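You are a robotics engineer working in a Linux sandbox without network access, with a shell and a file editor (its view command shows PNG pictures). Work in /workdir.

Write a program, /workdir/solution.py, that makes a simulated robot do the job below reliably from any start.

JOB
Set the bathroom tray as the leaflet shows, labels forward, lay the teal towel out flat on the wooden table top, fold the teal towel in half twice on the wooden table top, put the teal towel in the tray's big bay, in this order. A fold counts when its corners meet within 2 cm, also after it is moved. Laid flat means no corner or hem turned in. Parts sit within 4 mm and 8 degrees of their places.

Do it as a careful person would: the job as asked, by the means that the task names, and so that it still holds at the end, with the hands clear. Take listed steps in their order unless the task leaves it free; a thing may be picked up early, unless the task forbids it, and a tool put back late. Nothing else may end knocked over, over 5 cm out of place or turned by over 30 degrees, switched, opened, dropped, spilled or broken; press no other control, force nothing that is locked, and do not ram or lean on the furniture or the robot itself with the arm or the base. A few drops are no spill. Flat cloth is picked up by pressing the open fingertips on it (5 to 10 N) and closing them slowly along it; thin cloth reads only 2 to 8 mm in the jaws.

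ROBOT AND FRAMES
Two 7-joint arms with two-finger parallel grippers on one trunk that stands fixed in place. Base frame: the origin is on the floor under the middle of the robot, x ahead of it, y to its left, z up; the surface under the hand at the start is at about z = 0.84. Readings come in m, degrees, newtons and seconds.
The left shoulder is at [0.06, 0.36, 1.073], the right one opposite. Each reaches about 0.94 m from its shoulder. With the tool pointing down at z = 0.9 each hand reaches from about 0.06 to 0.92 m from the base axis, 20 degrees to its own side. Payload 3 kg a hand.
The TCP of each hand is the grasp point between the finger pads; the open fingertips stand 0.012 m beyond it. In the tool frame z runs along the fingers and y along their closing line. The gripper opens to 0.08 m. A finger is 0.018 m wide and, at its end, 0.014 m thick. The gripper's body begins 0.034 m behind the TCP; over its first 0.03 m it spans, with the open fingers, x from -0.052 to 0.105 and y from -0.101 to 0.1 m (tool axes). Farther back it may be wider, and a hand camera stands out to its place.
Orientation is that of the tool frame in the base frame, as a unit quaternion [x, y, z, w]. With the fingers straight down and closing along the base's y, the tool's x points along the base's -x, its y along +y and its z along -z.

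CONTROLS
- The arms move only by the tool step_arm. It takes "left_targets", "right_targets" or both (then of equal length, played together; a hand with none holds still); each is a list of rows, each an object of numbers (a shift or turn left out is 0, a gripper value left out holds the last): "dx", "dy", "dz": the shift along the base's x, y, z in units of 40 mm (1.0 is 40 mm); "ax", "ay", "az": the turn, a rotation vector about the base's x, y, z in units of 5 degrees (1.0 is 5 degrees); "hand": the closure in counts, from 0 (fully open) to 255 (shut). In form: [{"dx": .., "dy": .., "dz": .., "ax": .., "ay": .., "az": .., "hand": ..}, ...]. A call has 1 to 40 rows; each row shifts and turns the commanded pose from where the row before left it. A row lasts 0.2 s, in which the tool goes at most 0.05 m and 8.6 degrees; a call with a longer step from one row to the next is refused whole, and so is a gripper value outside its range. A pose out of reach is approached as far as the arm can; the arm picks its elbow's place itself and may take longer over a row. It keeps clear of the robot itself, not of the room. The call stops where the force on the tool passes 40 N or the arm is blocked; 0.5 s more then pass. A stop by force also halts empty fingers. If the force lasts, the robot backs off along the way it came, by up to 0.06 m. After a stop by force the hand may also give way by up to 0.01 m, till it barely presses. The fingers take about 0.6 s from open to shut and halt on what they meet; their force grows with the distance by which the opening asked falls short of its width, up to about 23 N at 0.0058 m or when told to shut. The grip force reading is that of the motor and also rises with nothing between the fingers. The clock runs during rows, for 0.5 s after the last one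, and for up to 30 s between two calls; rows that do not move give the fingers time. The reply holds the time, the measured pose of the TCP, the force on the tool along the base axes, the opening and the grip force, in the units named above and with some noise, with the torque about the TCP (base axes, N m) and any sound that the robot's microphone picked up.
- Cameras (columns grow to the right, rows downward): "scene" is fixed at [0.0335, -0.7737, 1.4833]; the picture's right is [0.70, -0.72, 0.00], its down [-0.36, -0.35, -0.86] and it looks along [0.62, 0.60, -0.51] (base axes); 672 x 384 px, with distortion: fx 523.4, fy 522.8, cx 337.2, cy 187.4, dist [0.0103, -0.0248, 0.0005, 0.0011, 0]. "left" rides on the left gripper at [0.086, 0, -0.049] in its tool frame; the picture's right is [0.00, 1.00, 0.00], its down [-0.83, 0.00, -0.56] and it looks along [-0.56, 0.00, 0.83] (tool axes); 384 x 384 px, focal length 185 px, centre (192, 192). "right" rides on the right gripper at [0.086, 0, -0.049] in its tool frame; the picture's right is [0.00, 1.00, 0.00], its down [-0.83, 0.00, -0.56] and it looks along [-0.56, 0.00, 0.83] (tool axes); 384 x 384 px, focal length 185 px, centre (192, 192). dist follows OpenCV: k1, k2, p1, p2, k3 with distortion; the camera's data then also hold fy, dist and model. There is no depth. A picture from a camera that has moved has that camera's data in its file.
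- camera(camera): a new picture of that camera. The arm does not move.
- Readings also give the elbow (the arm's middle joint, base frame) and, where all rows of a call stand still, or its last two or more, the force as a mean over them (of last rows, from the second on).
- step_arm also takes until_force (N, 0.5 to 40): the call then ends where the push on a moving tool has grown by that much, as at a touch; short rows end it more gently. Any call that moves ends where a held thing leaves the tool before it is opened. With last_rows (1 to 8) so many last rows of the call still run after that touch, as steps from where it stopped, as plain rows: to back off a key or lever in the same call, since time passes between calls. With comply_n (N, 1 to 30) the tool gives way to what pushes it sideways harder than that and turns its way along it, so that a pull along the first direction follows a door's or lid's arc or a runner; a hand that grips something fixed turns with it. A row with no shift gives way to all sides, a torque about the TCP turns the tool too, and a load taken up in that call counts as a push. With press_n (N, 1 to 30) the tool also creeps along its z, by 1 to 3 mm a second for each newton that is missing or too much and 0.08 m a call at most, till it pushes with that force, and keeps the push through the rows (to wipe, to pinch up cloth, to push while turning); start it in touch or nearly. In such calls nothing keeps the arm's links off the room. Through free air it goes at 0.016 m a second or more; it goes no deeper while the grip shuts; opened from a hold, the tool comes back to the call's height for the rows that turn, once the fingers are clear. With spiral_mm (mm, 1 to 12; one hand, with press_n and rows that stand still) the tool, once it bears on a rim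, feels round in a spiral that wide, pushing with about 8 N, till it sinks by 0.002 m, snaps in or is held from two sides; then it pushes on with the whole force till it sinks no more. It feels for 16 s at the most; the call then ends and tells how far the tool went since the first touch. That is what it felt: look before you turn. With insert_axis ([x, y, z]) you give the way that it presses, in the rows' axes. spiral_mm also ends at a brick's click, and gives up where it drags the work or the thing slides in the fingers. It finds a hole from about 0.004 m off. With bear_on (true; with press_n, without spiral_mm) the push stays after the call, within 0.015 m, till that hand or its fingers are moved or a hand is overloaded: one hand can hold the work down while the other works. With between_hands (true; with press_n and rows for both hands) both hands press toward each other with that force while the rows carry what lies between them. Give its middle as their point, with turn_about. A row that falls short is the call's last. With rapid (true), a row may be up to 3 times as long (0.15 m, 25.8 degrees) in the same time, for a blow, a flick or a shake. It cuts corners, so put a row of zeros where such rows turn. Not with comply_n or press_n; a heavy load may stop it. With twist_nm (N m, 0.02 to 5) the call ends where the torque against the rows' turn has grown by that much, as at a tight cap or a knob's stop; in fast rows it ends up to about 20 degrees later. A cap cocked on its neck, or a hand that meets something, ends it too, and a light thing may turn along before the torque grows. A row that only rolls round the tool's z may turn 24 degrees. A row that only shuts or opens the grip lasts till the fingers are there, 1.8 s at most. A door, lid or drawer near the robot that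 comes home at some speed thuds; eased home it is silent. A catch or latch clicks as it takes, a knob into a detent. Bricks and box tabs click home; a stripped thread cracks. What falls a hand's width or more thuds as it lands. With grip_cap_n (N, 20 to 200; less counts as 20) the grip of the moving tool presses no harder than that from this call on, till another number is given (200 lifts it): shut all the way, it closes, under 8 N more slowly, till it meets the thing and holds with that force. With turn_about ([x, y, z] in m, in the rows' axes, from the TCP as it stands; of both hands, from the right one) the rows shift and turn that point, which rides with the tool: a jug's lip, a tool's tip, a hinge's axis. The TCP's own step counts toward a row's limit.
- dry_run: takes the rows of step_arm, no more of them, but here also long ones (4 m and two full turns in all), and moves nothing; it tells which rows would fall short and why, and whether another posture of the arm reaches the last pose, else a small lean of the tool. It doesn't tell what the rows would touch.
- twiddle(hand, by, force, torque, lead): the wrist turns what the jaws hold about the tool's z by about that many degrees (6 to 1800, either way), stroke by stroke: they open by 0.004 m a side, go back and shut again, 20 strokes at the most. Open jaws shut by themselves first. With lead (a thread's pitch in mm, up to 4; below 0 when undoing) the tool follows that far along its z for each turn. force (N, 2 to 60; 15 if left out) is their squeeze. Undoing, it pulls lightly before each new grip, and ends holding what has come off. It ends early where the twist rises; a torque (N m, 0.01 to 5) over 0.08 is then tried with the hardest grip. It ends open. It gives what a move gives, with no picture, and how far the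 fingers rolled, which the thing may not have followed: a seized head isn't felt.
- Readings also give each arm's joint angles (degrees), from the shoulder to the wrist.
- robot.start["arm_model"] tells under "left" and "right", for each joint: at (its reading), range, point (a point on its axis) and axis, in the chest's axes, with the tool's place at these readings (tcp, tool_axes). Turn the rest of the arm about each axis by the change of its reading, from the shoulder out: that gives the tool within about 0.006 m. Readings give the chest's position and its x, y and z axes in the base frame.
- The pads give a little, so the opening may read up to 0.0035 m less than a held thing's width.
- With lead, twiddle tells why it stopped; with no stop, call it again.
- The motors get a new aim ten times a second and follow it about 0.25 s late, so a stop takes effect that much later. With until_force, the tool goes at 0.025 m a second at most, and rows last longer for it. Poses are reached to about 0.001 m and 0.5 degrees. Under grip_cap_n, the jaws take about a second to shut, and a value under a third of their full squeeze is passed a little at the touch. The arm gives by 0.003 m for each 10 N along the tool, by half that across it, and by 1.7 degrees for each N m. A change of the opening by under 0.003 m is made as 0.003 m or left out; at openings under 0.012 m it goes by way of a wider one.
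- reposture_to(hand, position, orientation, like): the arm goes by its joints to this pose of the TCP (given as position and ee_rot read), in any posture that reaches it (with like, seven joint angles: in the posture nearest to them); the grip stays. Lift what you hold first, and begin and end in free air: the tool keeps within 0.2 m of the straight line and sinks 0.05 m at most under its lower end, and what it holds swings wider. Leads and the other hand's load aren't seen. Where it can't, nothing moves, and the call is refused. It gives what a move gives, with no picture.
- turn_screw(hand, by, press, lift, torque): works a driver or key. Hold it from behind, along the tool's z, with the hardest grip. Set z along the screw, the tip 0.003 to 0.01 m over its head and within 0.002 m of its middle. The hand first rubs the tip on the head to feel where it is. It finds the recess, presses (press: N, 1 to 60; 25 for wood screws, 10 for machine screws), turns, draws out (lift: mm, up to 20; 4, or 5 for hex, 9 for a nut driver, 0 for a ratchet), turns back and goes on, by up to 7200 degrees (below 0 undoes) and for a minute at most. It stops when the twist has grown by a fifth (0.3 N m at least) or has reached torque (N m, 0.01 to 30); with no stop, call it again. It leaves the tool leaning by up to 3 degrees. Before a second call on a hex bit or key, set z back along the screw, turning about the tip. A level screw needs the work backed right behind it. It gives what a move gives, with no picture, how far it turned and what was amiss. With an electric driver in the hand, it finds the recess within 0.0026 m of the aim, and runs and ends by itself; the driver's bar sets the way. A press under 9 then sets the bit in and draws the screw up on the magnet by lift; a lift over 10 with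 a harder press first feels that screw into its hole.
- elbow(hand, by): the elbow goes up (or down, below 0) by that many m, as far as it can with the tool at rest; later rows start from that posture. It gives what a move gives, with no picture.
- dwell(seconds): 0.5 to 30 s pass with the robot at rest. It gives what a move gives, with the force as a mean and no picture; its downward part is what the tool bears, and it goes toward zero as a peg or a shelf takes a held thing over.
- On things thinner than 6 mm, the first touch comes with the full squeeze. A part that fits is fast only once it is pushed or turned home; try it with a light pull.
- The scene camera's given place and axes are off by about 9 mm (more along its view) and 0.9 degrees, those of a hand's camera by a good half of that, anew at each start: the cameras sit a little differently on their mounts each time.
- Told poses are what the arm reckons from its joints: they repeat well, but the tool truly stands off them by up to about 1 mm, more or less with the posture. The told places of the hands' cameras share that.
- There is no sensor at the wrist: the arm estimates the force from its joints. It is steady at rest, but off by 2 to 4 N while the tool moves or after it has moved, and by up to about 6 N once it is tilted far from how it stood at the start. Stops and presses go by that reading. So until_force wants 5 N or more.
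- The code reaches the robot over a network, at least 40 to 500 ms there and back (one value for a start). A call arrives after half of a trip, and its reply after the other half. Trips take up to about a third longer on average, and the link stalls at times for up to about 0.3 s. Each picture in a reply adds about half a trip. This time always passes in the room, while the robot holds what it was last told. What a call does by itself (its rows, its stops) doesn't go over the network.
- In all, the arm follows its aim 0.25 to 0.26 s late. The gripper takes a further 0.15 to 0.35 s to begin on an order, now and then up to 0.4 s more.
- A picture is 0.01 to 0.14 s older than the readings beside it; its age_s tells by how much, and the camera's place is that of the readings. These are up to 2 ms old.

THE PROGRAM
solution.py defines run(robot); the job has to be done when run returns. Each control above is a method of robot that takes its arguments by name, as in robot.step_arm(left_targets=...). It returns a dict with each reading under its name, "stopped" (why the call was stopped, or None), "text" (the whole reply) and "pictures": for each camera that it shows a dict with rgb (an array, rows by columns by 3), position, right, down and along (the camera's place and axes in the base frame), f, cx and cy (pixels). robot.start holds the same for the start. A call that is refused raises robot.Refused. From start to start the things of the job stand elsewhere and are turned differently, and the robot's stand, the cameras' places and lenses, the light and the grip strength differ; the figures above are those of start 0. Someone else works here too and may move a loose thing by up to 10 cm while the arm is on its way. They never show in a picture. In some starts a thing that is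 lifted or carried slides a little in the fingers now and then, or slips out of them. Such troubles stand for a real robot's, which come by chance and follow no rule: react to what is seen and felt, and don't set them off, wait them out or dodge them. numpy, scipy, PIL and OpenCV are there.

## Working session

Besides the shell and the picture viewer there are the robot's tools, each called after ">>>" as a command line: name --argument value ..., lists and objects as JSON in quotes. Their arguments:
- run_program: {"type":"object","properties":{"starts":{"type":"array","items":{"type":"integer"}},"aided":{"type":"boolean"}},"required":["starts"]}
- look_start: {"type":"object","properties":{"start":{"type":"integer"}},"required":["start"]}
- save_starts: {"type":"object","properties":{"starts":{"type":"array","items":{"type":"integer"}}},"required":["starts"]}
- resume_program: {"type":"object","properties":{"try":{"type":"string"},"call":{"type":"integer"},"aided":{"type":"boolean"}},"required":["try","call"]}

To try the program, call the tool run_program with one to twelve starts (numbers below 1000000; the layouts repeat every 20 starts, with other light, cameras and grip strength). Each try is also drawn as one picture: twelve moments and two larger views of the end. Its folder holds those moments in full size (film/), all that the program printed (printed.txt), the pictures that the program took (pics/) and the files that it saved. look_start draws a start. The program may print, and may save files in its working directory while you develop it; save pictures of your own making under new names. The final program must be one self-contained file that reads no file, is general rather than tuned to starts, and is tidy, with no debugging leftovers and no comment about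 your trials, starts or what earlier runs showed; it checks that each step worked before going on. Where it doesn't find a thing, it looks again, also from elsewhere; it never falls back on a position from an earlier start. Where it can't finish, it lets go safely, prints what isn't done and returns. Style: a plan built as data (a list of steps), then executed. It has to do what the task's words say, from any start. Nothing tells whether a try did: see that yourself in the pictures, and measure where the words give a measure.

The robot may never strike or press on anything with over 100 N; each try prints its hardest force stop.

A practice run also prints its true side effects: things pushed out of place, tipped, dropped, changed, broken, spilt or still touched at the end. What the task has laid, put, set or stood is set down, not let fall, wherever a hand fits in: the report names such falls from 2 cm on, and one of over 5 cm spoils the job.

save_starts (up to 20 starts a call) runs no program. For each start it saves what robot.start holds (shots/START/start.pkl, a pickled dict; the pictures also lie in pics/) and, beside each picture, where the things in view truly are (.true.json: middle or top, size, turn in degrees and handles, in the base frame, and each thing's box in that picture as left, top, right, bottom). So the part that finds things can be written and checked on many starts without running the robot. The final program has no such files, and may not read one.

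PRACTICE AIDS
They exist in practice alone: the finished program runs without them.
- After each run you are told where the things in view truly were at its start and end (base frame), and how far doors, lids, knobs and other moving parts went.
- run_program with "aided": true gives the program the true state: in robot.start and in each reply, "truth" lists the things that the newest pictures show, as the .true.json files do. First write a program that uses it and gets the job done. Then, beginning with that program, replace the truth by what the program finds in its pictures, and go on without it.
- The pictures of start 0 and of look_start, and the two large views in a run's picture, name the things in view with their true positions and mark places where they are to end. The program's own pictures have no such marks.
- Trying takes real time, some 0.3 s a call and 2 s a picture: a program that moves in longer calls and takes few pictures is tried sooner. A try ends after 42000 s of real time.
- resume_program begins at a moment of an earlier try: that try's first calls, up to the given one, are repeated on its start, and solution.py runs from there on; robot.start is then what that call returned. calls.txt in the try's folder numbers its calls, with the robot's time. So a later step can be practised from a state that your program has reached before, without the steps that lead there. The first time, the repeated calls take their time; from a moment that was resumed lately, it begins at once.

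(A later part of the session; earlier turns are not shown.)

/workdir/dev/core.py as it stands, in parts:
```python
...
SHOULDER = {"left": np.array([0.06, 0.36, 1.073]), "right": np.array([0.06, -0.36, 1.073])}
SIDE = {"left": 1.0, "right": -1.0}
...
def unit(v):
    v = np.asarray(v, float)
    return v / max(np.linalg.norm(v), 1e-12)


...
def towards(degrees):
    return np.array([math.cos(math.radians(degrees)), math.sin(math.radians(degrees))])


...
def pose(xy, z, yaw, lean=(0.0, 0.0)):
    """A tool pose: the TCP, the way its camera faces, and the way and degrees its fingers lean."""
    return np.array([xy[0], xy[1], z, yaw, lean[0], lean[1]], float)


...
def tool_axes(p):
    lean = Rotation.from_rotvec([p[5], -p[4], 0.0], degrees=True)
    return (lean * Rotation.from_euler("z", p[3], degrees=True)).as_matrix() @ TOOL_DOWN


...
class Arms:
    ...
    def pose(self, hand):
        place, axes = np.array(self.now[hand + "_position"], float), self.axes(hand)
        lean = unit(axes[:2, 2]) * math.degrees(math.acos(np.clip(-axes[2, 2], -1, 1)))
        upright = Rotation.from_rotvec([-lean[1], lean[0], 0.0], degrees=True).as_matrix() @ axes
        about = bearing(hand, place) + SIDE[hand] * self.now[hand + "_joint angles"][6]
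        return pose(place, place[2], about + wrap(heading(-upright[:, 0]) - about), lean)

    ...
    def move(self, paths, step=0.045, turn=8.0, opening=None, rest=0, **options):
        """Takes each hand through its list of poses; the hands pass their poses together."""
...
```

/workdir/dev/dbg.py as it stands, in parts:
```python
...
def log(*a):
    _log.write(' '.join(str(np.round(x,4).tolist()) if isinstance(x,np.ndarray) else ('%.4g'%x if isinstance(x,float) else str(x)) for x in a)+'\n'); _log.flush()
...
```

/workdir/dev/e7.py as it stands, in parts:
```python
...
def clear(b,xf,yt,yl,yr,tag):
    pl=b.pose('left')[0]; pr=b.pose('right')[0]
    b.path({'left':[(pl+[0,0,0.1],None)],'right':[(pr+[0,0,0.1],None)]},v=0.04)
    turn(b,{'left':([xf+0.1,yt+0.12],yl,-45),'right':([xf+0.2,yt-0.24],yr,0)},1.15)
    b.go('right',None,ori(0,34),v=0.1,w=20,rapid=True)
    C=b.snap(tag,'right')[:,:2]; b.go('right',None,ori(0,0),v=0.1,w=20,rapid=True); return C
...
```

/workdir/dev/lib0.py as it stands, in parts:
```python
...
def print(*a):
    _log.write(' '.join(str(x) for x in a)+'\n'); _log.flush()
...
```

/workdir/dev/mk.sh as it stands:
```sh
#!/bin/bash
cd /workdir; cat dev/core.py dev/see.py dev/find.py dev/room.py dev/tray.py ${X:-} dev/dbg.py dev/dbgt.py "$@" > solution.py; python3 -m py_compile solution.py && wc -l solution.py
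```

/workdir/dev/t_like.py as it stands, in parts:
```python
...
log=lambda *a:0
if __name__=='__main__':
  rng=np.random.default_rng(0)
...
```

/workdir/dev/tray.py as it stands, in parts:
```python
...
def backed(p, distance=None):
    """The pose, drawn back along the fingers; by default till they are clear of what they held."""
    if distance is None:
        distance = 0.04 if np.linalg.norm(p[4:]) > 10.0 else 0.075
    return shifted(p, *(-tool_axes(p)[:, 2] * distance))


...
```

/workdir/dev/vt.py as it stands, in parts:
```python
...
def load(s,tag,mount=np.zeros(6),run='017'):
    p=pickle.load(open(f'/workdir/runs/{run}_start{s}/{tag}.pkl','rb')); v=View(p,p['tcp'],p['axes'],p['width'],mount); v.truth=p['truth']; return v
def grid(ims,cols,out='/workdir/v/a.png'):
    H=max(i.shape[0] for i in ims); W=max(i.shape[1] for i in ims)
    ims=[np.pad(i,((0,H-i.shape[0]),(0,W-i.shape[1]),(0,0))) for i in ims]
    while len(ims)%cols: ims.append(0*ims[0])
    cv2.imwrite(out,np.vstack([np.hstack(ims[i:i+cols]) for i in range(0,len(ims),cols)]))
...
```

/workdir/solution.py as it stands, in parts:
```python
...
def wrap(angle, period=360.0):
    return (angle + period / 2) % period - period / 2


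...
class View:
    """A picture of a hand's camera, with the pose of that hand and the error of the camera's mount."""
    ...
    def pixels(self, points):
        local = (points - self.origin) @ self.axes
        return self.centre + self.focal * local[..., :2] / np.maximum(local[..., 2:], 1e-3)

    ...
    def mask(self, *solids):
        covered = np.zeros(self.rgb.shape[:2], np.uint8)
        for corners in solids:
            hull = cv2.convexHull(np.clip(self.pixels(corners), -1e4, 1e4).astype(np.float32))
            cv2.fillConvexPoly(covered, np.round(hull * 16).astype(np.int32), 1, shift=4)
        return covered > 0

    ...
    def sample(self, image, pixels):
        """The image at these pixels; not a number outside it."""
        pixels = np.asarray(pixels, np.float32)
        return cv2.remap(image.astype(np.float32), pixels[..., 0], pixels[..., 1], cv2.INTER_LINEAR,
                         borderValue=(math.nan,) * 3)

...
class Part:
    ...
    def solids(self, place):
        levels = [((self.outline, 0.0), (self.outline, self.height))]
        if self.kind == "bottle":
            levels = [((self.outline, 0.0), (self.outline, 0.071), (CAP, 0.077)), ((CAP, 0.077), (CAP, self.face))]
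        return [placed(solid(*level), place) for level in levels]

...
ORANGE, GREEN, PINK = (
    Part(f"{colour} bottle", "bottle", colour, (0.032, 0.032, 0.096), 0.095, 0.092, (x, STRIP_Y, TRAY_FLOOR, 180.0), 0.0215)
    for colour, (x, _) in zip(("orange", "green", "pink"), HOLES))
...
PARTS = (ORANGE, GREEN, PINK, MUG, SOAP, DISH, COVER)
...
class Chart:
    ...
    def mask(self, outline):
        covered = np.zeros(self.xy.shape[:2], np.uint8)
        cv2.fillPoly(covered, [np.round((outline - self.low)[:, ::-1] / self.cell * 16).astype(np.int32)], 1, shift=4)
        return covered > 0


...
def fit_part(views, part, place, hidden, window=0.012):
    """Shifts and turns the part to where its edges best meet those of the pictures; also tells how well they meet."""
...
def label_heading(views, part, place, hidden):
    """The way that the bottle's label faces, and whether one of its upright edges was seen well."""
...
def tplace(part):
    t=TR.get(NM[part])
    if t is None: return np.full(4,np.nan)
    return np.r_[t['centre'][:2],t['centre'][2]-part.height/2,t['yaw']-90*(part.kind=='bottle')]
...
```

View /workdir/runs/021_start300/film.png

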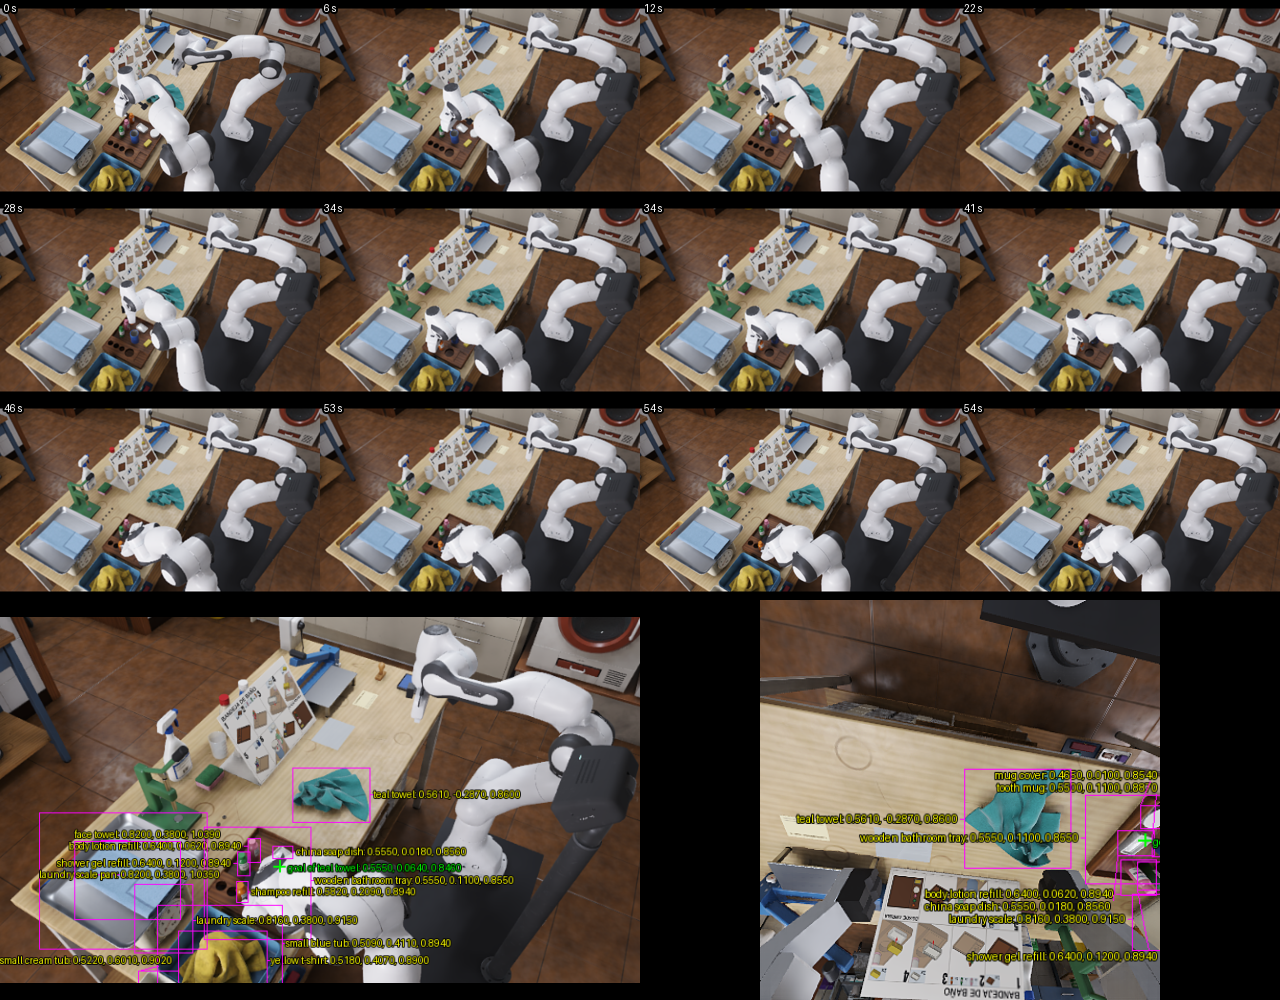

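```bash
cd /workdir; cat > dev/e15.py <<'E'
@guarded
def run(a):
    def st(tag,r=None): log(tag,a.pose('left'),np.array(a.now['left_joint angles']),np.array(a.now['left_elbow']),np.array(a.now['left_ft_force']),a.now['time'])
    st('start'); log(a.now['text'][:1500])
    yaw=15.0; at=pose(np.array([0.5817,0.2104])-0.004*towards(yaw),0.938,yaw,45*towards(yaw))
    a.move({'left':[backed(at,0.04),backed(at,0.028)]},step=0.03); st('b28'); log(a.now['text'][:1500])
    for d in (0.023,0.018,0.013,0.008,0.003):
        r=a.move({'left':backed(at,d)},step=0.0051); st('b%.3f'%d)
E
dev/mk.sh dev/e15.py
```

```text
1195 solution.py
```

>>> resume_program --try "021_start300" --call 22 --aided true

```text
start 300: the program ran to its end; ended at 59 s after 6 calls; force stops 0; side effects: none; picture: runs/022_start300/film.png
truly, at the start (base frame, m): shampoo refill middle [0.64, 0.005, 0.894], turned -60.0 degrees; shower gel refill middle [0.64, 0.12, 0.894], turned -125.0 degrees; body lotion refill middle [0.64, 0.062, 0.894], turned -70.0 degrees; tooth mug middle [0.55, 0.11, 0.887], turned -90.0 degrees; china soap dish middle [0.555, 0.018, 0.856], turned -10.0 degrees; lemon soap middle [0.467, 0.095, 0.856], turned -102.0 degrees; mug cover middle [0.465, 0.01, 0.854], turned -90.0 degrees; teal towel middle [0.561, -0.287, 0.86], its own corners [[0.641, -0.198, 0.843], [0.567, -0.272, 0.843], [0.389, -0.252, 0.843], [0.569, -0.449, 0.843]], 35% lying open; wooden table top top [0.795, -0.3, 0.84], turned -90.0 degrees; tray's big bay top [0.555, 0.064, 0.846], turned -90.0 degrees; wooden bathroom tray middle [0.555, 0.11, 0.855], turned -90.0 degrees; stud press lever middle [0.906, 0.06, 1.162], turned to -0.0 degrees (shut 0.0, open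 38.0); face towel middle [0.82, 0.38, 1.039], its own corners [[0.952, 0.313, 1.037], [0.951, 0.318, 1.042], [0.69, 0.32, 1.043], [0.691, 0.316, 1.037]], 52% lying open; laundry scale pan middle [0.82, 0.38, 1.035], slid to 0.0003 (shut 0.0, open 0.03); yellow t-shirt middle [0.518, 0.407, 0.89], its own corners (two of the hem, then the upper outer ends) [[0.51, 0.487, 0.858], [0.521, 0.415, 0.857], [0.42, 0.358, 0.857], [0.594, 0.462, 0.857]], the middle of its top edge [0.494, 0.319, 0.864], 20% lying open; stud press ram middle [0.955, 0.06, 0.986], slid to -0.0 (shut 0.0, open 0.046)
truly, at the end (base frame, m): shampoo refill middle [0.581, 0.208, 0.894], turned -85.0 degrees; shower gel refill middle [0.64, 0.12, 0.894], turned -125.0 degrees; body lotion refill middle [0.64, 0.062, 0.894], turned -70.0 degrees; tooth mug middle [0.55, 0.11, 0.887], turned -90.0 degrees; china soap dish middle [0.555, 0.018, 0.856], turned -10.0 degrees; lemon soap middle [0.467, 0.095, 0.856], turned -102.0 degrees; mug cover middle [0.465, 0.01, 0.854], turned -90.0 degrees; teal towel middle [0.561, -0.287, 0.86], its own corners [[0.641, -0.198, 0.843], [0.567, -0.272, 0.843], [0.389, -0.252, 0.843], [0.569, -0.449, 0.843]], 35% lying open; wooden table top top [0.795, -0.3, 0.84], turned -90.0 degrees; tray's big bay top [0.555, 0.064, 0.846], turned -90.0 degrees; wooden bathroom tray middle [0.555, 0.11, 0.855], turned -90.0 degrees; yellow t-shirt middle [0.518, 0.407, 0.89], its own corners (two of the hem, then the upper outer ends) [[0.51, 0.487, 0.858], [0.521, 0.415, 0.857], [0.42, 0.358, 0.857], [0.594, 0.462, 0.857]], the middle of its top edge [0.494, 0.319, 0.864], 20% lying open; small blue tub middle [0.509, 0.411, 0.894], turned -90.0 degrees; laundry scale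 middle [0.816, 0.38, 0.915], turned -90.0 degrees; laundry scale pan middle [0.82, 0.38, 1.035], slid to 0.0003 (shut 0.0, open 0.03); face towel middle [0.82, 0.38, 1.039], its own corners [[0.952, 0.313, 1.037], [0.951, 0.318, 1.042], [0.69, 0.32, 1.043], [0.691, 0.316, 1.037]], 52% lying open
truly, parts that move: stud press lever turns from 0 (shut) to 38 (open) degrees: -0 at the start, -0 to -0 on the way, -0 at the end; laundry scale pan slides from 0 (shut) to 30 (open) mm: 0.3 at the start, 0.3 to 0.3 on the way, 0.3 at the end; stud press ram slides from 0 (shut) to 46 (open) mm: -0 at the start, -0 to -0 on the way, -0 at the end
```

```bash
cd /workdir; cat runs/022_start300/log.txt | cut -c1-400; python3 - <<'E'
import pickle
s=pickle.load(open('/workdir/shots/0/start.pkl','rb'))
m=s['arm_model']
print(m['left'] if isinstance(m,dict) else m)
E
```

```text
start [0.5512, 0.202, 0.9656, 14.5422, 43.4454, 11.4678] [31.0, -1.8, -13.4, 143.3, -94.2, 22.6, 118.2] [0.13, 0.34, 1.3911] [1.2, 3.2, 3.3] 45.9
time: 45.9
left_position: [0.5512, 0.202, 0.9656]
left_ee_rot: [-0.117, 0.917, 0.05, 0.379]
left_ft_force: [1.2, 3.2, 3.3]
left_moment: [-0.23, 0.42, -0.31]
left_width: 0.0394
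left_gripper_force: 0.0
left_joint angles: [31.0, -1.8, -13.4, 143.3, -94.2, 22.6, 118.2]
left_elbow: [0.13, 0.34, 1.3911]
right_position: [0.3398, -0.4999, 1.1798]
right_ee_rot: [-0.087, 0.996, 0.001, -0.001]
right_ft_force: [-1.2, 0.4, 0.9]
right_moment: [-0.01, -0.15, 0.25]
right_width: 0.08
right_gripper_force: 0.1
right_joint angles: [-6.6, -47.0, -14.2, 142.3, -10.3, 84.0, -25.3]
right_elbow: [-0.118, -0.3601, 1.347]
left joints allow a turn about the tool's z of: [320.0, 0.0]
chest position: [0.0001, -0.0, 1.073]
chest axes: [[1.0, 0.0, 0.0], [0.0, 1.0, 0.0], [0.0, 0.0, 1.0]]
b28 [0.5588, 0.2046, 0.96, 15.05, 43.2751, 11.8856] [30.6, 0.0, -13.6, 141.9, -94.9, 22.3, 119.3] [0.1392, 0.336, 1.3892] [3.6, 1.4, 2.9] 47.4
time: 47.4
left_position: [0.5588, 0.2046, 0.96]
left_ee_rot: [-0.121, 0.916, 0.052, 0.378]
left_ft_force: [3.6, 1.4, 2.9]
left_moment: [-0.05, 0.52, -0.09]
left_width: 0.0394
left_gripper_force: 0.1
left_joint angles: [30.6, 0.0, -13.6, 141.9, -94.9, 22.3, 119.3]
left_elbow: [0.1392, 0.336, 1.3892]
right_position: [0.3398, -0.4998, 1.1798]
right_ee_rot: [-0.087, 0.996, 0.001, -0.001]
right_ft_force: [-1.0, 0.5, 0.5]
right_moment: [-0.01, -0.15, 0.2]
right_width: 0.08
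right_gripper_force: 0.0
right_joint angles: [-6.6, -47.0, -14.2, 142.3, -10.3, 84.0, -25.3]
right_elbow: [-0.118, -0.3601, 1.347]
left joints allow a turn about the tool's z of: [330.0, 0.0]
chest position: [0.0001, -0.0, 1.073]
chest axes: [[1.0, 0.0, 0.0], [0.0, 1.0, 0.0], [0.0, 0.0, 1.0]]
b0.023 [0.5617, 0.2039, 0.9517, 15.1729, 43.4471, 11.3622] [-67.0, 15.8, 86.3, 142.0, -102.3, 35.7, 118.7] [0.1709, 0.4121, 1.376] [2.1, 2.8, 2.5] 52.9
b0.018 [0.5653, 0.2071, 0.9513, 15.05, 43.5027, 11.7942] [-66.0, 16.1, 84.9, 141.6, -102.7, 36.0, 118.2] [0.1741, 0.4129, 1.3749] [2.8, 1.5, 4.1] 54.8
b0.013 [0.5691, 0.2071, 0.9482, 15.1893, 43.5248, 11.857] [-63.5, 17.5, 82.4, 141.0, -103.6, 37.0, 118.3] [0.1799, 0.4179, 1.371] [0.0, 1.5, 3.0] 56.2
b0.008 [0.5728, 0.208, 0.9427, 15.05, 43.5027, 11.7942] [-61.0, 19.2, 79.8, 140.4, -105.0, 38.2, 118.6] [0.188, 0.4233, 1.3671] [0.5, 1.2, 3.2] 57.6
b0.003 [0.5751, 0.2086, 0.9404, 14.5579, 43.6076, 11.3805] [-60.1, 20.1, 78.6, 140.1, -106.1, 38.3, 118.5] [0.192, 0.4272, 1.3639] [2.4, 1.1, 4.6] 58.8
{'at': [20.53, 3.33, 4.6, 105.0, -0.28, 71.69, 25.26], 'range': [[-164.0, 164.0], [-99.0, 99.0], [-164.0, 164.0], [6.0, 174.0], [-164.0, 164.0], [-33.0, 179.0], [-209.0, 119.0]], 'point': [[0.06, 0.36, 0.0], [0.06, 0.36, 0.0], [0.0772, 0.3536, 0.3155], [0.1518, 0.3186, 0.3107], [0.5052, 0.1526, 0.2683], [0.5052, 0.1526, 0.2683], [0.5848, 0.1152, 0.1612]], 'axis': [[0.0, 0.0, -1.0], [0.3507, 0.9365, 0.0], [-0.0545, 0.0204, -0.9983], [0.4245, 0.9054, -0.0047], [-0.8589, 0.4043, 0.3144], [0.4259, 0.9048, -0.0001], [0.0003, -0.0001, 1.0]], 'slides': [False, False, False, False, False, False, False], 'tcp': [0.5848, 0.1152, 0.0612], 'tool_axes': [[-1.0, -0.0009, 0.0003], [-0.0009, 1.0, 0.0001], [-0.0003, 0.0001, -1.0]]}
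```

```bash
cd /workdir; cat dev/t_plan.py; cat > /tmp/w.py <<'E'
import sys
exec(open('/workdir/dev/core.py').read())
def wrist(hand,p):
    axes=tool_axes(p); along=axes[:,2]; centre=p[:3]-0.207*along-SHOULDER[hand]
    out=unit(np.r_[centre[:2],0]); out=unit(out-(out@along)*along)
    for _ in range(6):
        w=centre-0.088*out; span=np.linalg.norm(w)
        slope=math.asin(w[2]/span)-math.acos(min((span**2+0.3928**2-0.3266**2)/(2*span*0.3928),1.0))-0.2116
        fore=np.r_[unit(w[:2])*math.cos(slope),math.sin(slope)]
        out=unit(out+unit(fore-(fore@along)*along))
    return span,SIDE[hand]*math.degrees(math.atan2(-out@axes[:,1],-out@axes[:,0])),math.degrees(math.acos(fore@along))
print(wrist('left',np.array([0.5512, 0.202, 0.9656, 14.5422, 43.4454, 11.4678])),'118.2 22.6')
print(wrist('left',np.array([0.5848, 0.1154, 1.1341,0,0,0])),'25.3 71.7')
print(wrist('right',np.array([0.3398,-0.4999,1.1798,10,0,0])),'-25.3 84')
for dx,dy in ((0,0),(0,-.15),(-.1,-.15),(-.1,-.05),(-.05,.05),(-.1,.05)):
    print('layout',dx,dy)
    for hand,yaws in (('left',(-30,-15,0,15,30)),('right',(0,15,30,45,60))):
        for lean in (25,45,50):
            o=[]
            for yaw in yaws:
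                r=[wrist(hand,backed) for backed in (pose((x+dx,0.2085+dy),z,yaw,lean*towards(yaw)) for x,z in ((.555,.968),(.665,.938)))]
                o.append('%3d: %4d/%2d %4d/%2d d%.2f'%(yaw,r[0][1],r[0][2],r[1][1],r[1][2],r[1][0]))
            print(' ',hand[0],lean,' | '.join(o))
E
python3 /tmp/w.py
```

```text
import os,sys,json,time; os.makedirs('/tmp/m_start0',exist_ok=True); os.chdir('/tmp/m_start0')
exec(open('/workdir/solution.py').read())
def one(L):
    TR.clear()
    for c in ['scene','right','left']:
        for t in json.load(open(f'/workdir/shots/{L}/pics/000_{c}.true.json'))['things']: TR[t['name']]=t
    T=TraySetter(type('A',(),dict(pose=staticmethod(lambda h:REST[h]))),None); T.tray=T.first_tray=np.r_[np.array(TR['wooden table top']['top'][:2])+[-0.24,0.41] if 'wooden table top' in TR else np.array(TR['teal towel']['centre'][:2])+[-.006,.397],TABLE,0]; T.places={p:tplace(p) for p in PARTS}; T.busy='left'; o='%d '%L; t0=time.time()
    try:
      for part in (ORANGE,GREEN,PINK,DISH,SOAP,MUG,COVER):
        for i in range(8):
            if T.is_seated(part): break
            t=T.next_transfer(part); T.busy=t.hand; p=t.part
            w=[t.put.pose] if t.slides else T.way(t,t.take.pose,t.put.pose); T.places[p]=t.goal
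            o+='|%s%s%s %.0f>%.0f/%.0f c%.1f h%s'%(t.hand[0],p.name[:2]+p.name[-1],'' if T.is_on_strip(t.goal) else '~' if t.slides else '*',t.take.pose[3],t.put.pose[3],np.linalg.norm(t.take.pose[4:]),t.cost,'NONE' if w is None else '%.0f'%((max(q[2] for q in w)-p.grip-TABLE)*1e3))
    except Setback as e: o+=' !!'+str(e)
    return o+' %.1fs'%(time.time()-t0)
import multiprocessing as mp
for o in mp.Pool(2).map(one,[int(a) for a in sys.argv[1:]] or range(20)): print(o)
(np.float64(0.382483909333387), 118.33400714038302, 22.209874966516875) 118.2 22.6
(np.float64(0.5594294626182775), 24.989393992955474, 71.64353208506827) 25.3 71.7
(np.float64(0.3860273692768548), -36.56505117707799, 82.67850822667214) -25.3 84
layout 0 0
  l 25 -30:  -33/11  -38/14 d0.47 | -15:    5/ 8   -2/10 d0.46 |   0:   41/12   34/13 d0.46 |  15:   65/20   59/20 d0.48 |  30:   82/29   77/28 d0.49
  l 45 -30: -129/ 6 -119/ 8 d0.49 | -15:  142/ 4 -142/12 d0.47 |   0:  124/ 9  120/ 6 d0.50 |  15:  118/21  114/19 d0.48 |  30:  118/34  115/31 d0.48
  l 50 -30: -144/10 -135/12 d0.50 | -15:  173/ 6 -175/ 3 d0.53 |   0:  138/13  137/10 d0.50 |  15:  127/25  126/22 d0.48 |  30:  125/38  123/34 d0.48
  r 25   0:   70/44   58/49 d0.69 |  15:   53/35   41/40 d0.67 |  30:   32/29   20/35 d0.67 |  45:    7/25   -2/33 d0.66 |  60:  -19/26  -26/36 d0.67
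  r 45   0:   98/40   86/37 d0.66 |  15:   90/25   76/23 d0.65 |  30:   80/11   56/ 9 d0.64 |  45:   53/14   -3/ 2 d0.63 |  60:  -69/ 4  -62/12 d0.64
  r 50   0:  105/41   94/37 d0.66 |  15:  101/26   88/22 d0.65 |  30:   97/11   75/ 7 d0.64 |  45:  169/ 2  -39/ 6 d0.63 |  60: -102/ 4  -79/11 d0.64
layout 0 -0.15
  l 25 -30:    3/11   -8/14 d0.51 | -15:   37/15   25/16 d0.51 |   0:   61/22   51/22 d0.52 |  15:   78/31   70/30 d0.54 |  30:   92/39   85/39 d0.55
  l 45 -30:  149/10 -131/ 9 d0.51 | -15:  116/ 8  115/ 4 d0.53 |   0:  112/21  106/17 d0.52 |  15:  114/34  109/30 d0.53 |  30:  118/46  112/43 d0.54
  l 50 -30:  170/ 2 -110/ 1 d0.57 | -15:  133/11  130/ 6 d0.55 |   0:  123/24  119/19 d0.53 |  15:  122/37  117/32 d0.53 |  30:  123/49  118/45 d0.54
  r 25   0:   68/30   57/31 d0.59 |  15:   48/23   36/24 d0.58 |  30:   22/17    9/20 d0.57 |  45:  -10/16  -20/21 d0.57 |  60:  -39/20  -45/27 d0.58
  r 45   0:  107/29   98/25 d0.57 |  15:  104/15   92/11 d0.57 |  30:  120/ 5   38/ 5 d0.60 |  45: -136/ 6  -99/ 4 d0.56 |  60: -103/10  -94/16 d0.57
  r 50   0:  115/31  109/26 d0.57 |  15:  117/18  109/12 d0.58 |  30:  129/ 4  125/11 d0.55 |  45: -104/ 1 -119/ 4 d0.58 |  60: -119/13 -108/18 d0.57
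layout -0.1 -0.15
  l 25 -30:   20/ 8    2/ 7 d0.42 | -15:   52/14   41/11 d0.43 |   0:   73/23   65/19 d0.44 |  15:   88/32   81/28 d0.46 |  30:  101/40   94/37 d0.48
  l 45 -30:  135/ 2  141/ 3 d0.51 | -15:  122/13  126/ 8 d0.47 |   0:  118/26  119/20 d0.45 |  15:  120/38  119/33 d0.46 |  30:  124/50  121/44 d0.47
  l 50 -30:  158/ 8  176/ 6 d0.49 | -15:  134/17  140/13 d0.47 |   0:  127/30  129/24 d0.45 |  15:  127/42  126/36 d0.45 |  30:  129/54  126/48 d0.47
  r 25   0:   79/31   70/28 d0.52 |  15:   62/22   50/20 d0.50 |  30:   38/15   22/14 d0.49 |  45:    4/11  -13/13 d0.49 |  60:  -31/13  -43/18 d0.50
  r 45   0:  115/34  111/28 d0.51 |  15:  113/21  110/15 d0.51 |  30:  117/ 8  129/ 5 d0.51 |  45:  150/10 -125/11 d0.48 |  60: -120/ 5 -110/11 d0.51
  r 50   0:  122/37  120/31 d0.51 |  15:  123/24  123/18 d0.51 |  30:  133/12  138/ 5 d0.54 |  45:  170/ 3 -144/ 2 d0.55 |  60: -137/ 9 -125/14 d0.52
layout -0.1 -0.05
  l 25 -30:   -8/ 7  -26/ 6 d0.38 | -15:   32/ 9   22/ 6 d0.38 |   0:   60/16   56/12 d0.40 |  15:   79/25   75/20 d0.41 |  30:   93/34   90/29 d0.42
  l 45 -30: -149/ 3 -147/ 4 d0.45 | -15:  139/ 5  150/ 3 d0.45 |   0:  122/17  128/14 d0.42 |  15:  120/30  123/25 d0.41 |  30:  123/43  123/37 d0.42
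  l 50 -30: -171/ 8 -158/10 d0.44 | -15:  150/11  162/10 d0.44 |   0:  132/21  139/18 d0.42 |  15:  128/34  131/29 d0.41 |  30:  129/47  129/41 d0.42
  r 25   0:   80/38   71/37 d0.59 |  15:   64/29   53/28 d0.57 |  30:   44/22   30/22 d0.56 |  45:   16/17    1/19 d0.56 |  60:  -15/16  -27/21 d0.56
  r 45   0:  110/40  104/34 d0.57 |  15:  106/27   99/21 d0.56 |  30:  103/13   93/ 7 d0.56 |  45:  125/ 6   19/ 6 d0.59 |  60: -126/ 6  -92/ 6 d0.56
  r 50   0:  116/42  111/36 d0.57 |  15:  115/29  110/23 d0.56 |  30:  117/15  113/ 9 d0.57 |  45:  142/ 3  139/ 6 d0.61 |  60: -146/ 3 -113/ 7 d0.57
layout -0.05 0.05
  l 25 -30:  -43/11  -50/12 d0.41 | -15:   -6/ 7  -14/ 6 d0.40 |   0:   34/ 9   30/ 8 d0.40 |  15:   61/17   59/15 d0.42 |  30:   80/25   78/23 d0.43
  l 45 -30: -129/ 9 -127/12 d0.44 | -15: -150/ 3 -139/ 2 d0.48 |   0:  136/ 6  138/ 5 d0.46 |  15:  121/18  123/16 d0.43 |  30:  120/31  121/28 d0.43
  l 50 -30: -141/14 -139/16 d0.44 | -15: -173/ 7 -166/ 8 d0.46 |   0:  148/11  152/10 d0.45 |  15:  132/22  134/20 d0.43 |  30:  127/35  129/32 d0.43
  r 25   0:   74/48   63/52 d0.69 |  15:   59/39   47/43 d0.68 |  30:   39/32   27/36 d0.67 |  45:   16/27    4/33 d0.66 |  60:  -10/26  -18/35 d0.67
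  r 45   0:   99/45   89/42 d0.67 |  15:   92/31   80/28 d0.65 |  30:   83/17   64/14 d0.64 |  45:   56/ 4   16/ 2 d0.63 |  60:  -44/ 9  -53/ 8 d0.64
  r 50   0:  105/46   96/42 d0.67 |  15:  101/32   90/27 d0.65 |  30:   97/17   80/12 d0.65 |  45:  109/ 5   60/21 d0.71 |  60:  -40/ 2  -73/ 6 d0.64
layout -0.1 0.05
  l 25 -30:  -39/11  -53/ 9 d0.37 | -15:   -1/ 7  -13/ 3 d0.35 |   0:   36/10   37/ 6 d0.36 |  15:   63/18   65/13 d0.37 |  30:   81/26   82/22 d0.39
  l 45 -30: -133/ 7 -134/12 d0.40 | -15: -159/ 4 -165/ 3 d0.43 |   0:  135/ 7  144/ 7 d0.42 |  15:  121/19  128/18 d0.39 |  30:  120/33  124/29 d0.39
  l 50 -30: -144/13 -144/17 d0.40 | -15: -178/ 8 -171/10 d0.42 |   0:  146/12  155/13 d0.41 |  15:  130/23  138/22 d0.39 |  30:  127/37  132/33 d0.39
  r 25   0:   79/47   69/48 d0.66 |  15:   64/38   53/39 d0.65 |  30:   46/30   33/32 d0.64 |  45:   22/25    9/28 d0.63 |  60:   -4/23  -15/29 d0.63
  r 45   0:  103/47   95/43 d0.64 |  15:   97/33   88/28 d0.63 |  30:   90/19   76/14 d0.62 |  45:   78/ 5   36/ 7 d0.63 |  60:  -49/12  -56/ 4 d0.61
  r 50   0:  109/49  102/43 d0.64 |  15:  106/34   98/28 d0.63 |  30:  103/20   92/14 d0.62 |  45:  103/ 5   53/ 7 d0.65 |  60: -146/ 6 -101/ 4 d0.61
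```

```bash
cd /workdir; cat dev/t_like.py
cat > dev/t_label.py <<'E'
import os,sys,glob; os.makedirs('/tmp/m_start0',exist_ok=True); os.chdir('/tmp/m_start0')
exec(open('/workdir/solution.py').read())
def loadp(f):
    p=pickle.load(open(f,'rb')); TR.clear(); TR.update(p['truth']); return View(p,p['tcp'],p['axes'],p['width'],p['mount']),p
import re
def cases():
    for d in sorted(glob.glob('/workdir/runs/0%s_*'%sys.argv[1])):
        for l in open(d+'/log.txt'):
            m=re.match(r' p(\d+) loc (\w+) bottle \(',l)
            if m:
                f=d+'/p%03d.pkl'%int(m[1]); v,p=loadp(f)
                if p['caller']=='confirm': yield f,v,{'orange':ORANGE,'green':GREEN,'pink':PINK}[m[2]]
if __name__=='__main__':
  rows={ORANGE:[],GREEN:[],PINK:[]}
  for f,v,part in cases():
    t=tplace(part); hid=[v.mask(*(c for o in PARTS if o is not part and np.isfinite(tplace(o)[0]) and np.linalg.norm(tplace(o)[:2]-v.origin[:2])<np.linalg.norm(t[:2]-v.origin[:2]) for c in o.solids(tplace(o))))]
    pl,_=fit_part([v],part,t,hid,0.004); a,seen=label_heading([v],part,pl,hid)
    ang=t[3]+np.arange(-120,120.); out=np.array([towards(x) for x in ang])
    wall=np.array([np.c_[pl[:2]+0.016*out,np.full(len(ang),pl[2]+z)] for z in np.arange(0.075,0.022,-0.0008)])
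    im=np.nan_to_num(v.sample(v.rgb,v.pixels(wall))); s=v.origin-wall[30]; im[:,np.sum(s[:,:2]*out,1)<0]=0
    im=np.uint8(np.clip(im*1.3,0,255))[:,:,::-1].copy(); im[:6,[52,188]]=(0,0,255); im[-6:,[52,188]]=(0,0,255)
    cv2.putText(im,'%s %s %.0f'%(f.split('start')[1][:3],f[-7:-4],wrap(a-t[3])),(70,10),0,0.35,(0,255,255),1); rows[part].append(im)
  ims=sum(rows.values(),[]); ims+=[0*ims[0]]*(-len(ims)%5)
  cv2.imwrite('/workdir/v/a.png',cv2.resize(np.vstack([np.hstack(ims[i:i+5]) for i in range(0,len(ims),5)]),None,fx=1.25,fy=1.25))
E
python3 dev/t_label.py 21
```

```text
exec(open('/workdir/dev/t_plan.py').read().split('def one')[0])
import glob,pickle
def loadp(f):
    p=pickle.load(open(f,'rb')); TR.clear(); TR.update(p['truth']); v=View(p,p['tcp'],p['axes'],p['width'],p['mount']); v.p=p; return v
log=lambda *a:0
if __name__=='__main__':
  rng=np.random.default_rng(0)
  for f in sorted(glob.glob('/workdir/runs/018_*/p0*.pkl')):
    v=loadp(f)
    if v.p['caller'] not in ('approach','inspect'): continue
    T=TraySetter(None,None); T.tray=T.first_tray=np.r_[TR['wooden bathroom tray']['centre'][:2],TABLE,0]; T.places={p:tplace(p) for p in PARTS}
    o=f[-16:]+' '+v.p['caller'][:4]
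    for part in PARTS:
        pl=T.places[part]
        if np.linalg.norm(pl[:2]-v.tcp[:2])>0.07: continue
        for k in range(4):
            near=pl+np.r_[(0.001,0.02,0.04,0.09)[k]*towards(rng.uniform(0,360)),0,0]; T.places[part]=near
            ok=T.locate([v],part,near,0.13 if v.tool[2,2]<-0.9 else 0)
            if not ok: o+=' NO'; continue
            F=sorted(T.fits,key=lambda f:-f[0]); e=np.linalg.norm(F[0][2][:2]-pl[:2]); bad=[f for f in F if np.linalg.norm(f[2][:2]-pl[:2])>0.004]
            o+=(' | '+part.name[:4] if k==0 else '')+' %s%.0f(%.2f %.2f)'%('!!' if e>.004 else '',e*1e3,*F[0][4:])+('[%.2f %.2f]'%bad[0][4:] if bad else '')
        T.places[part]=pl
    print(o)
```

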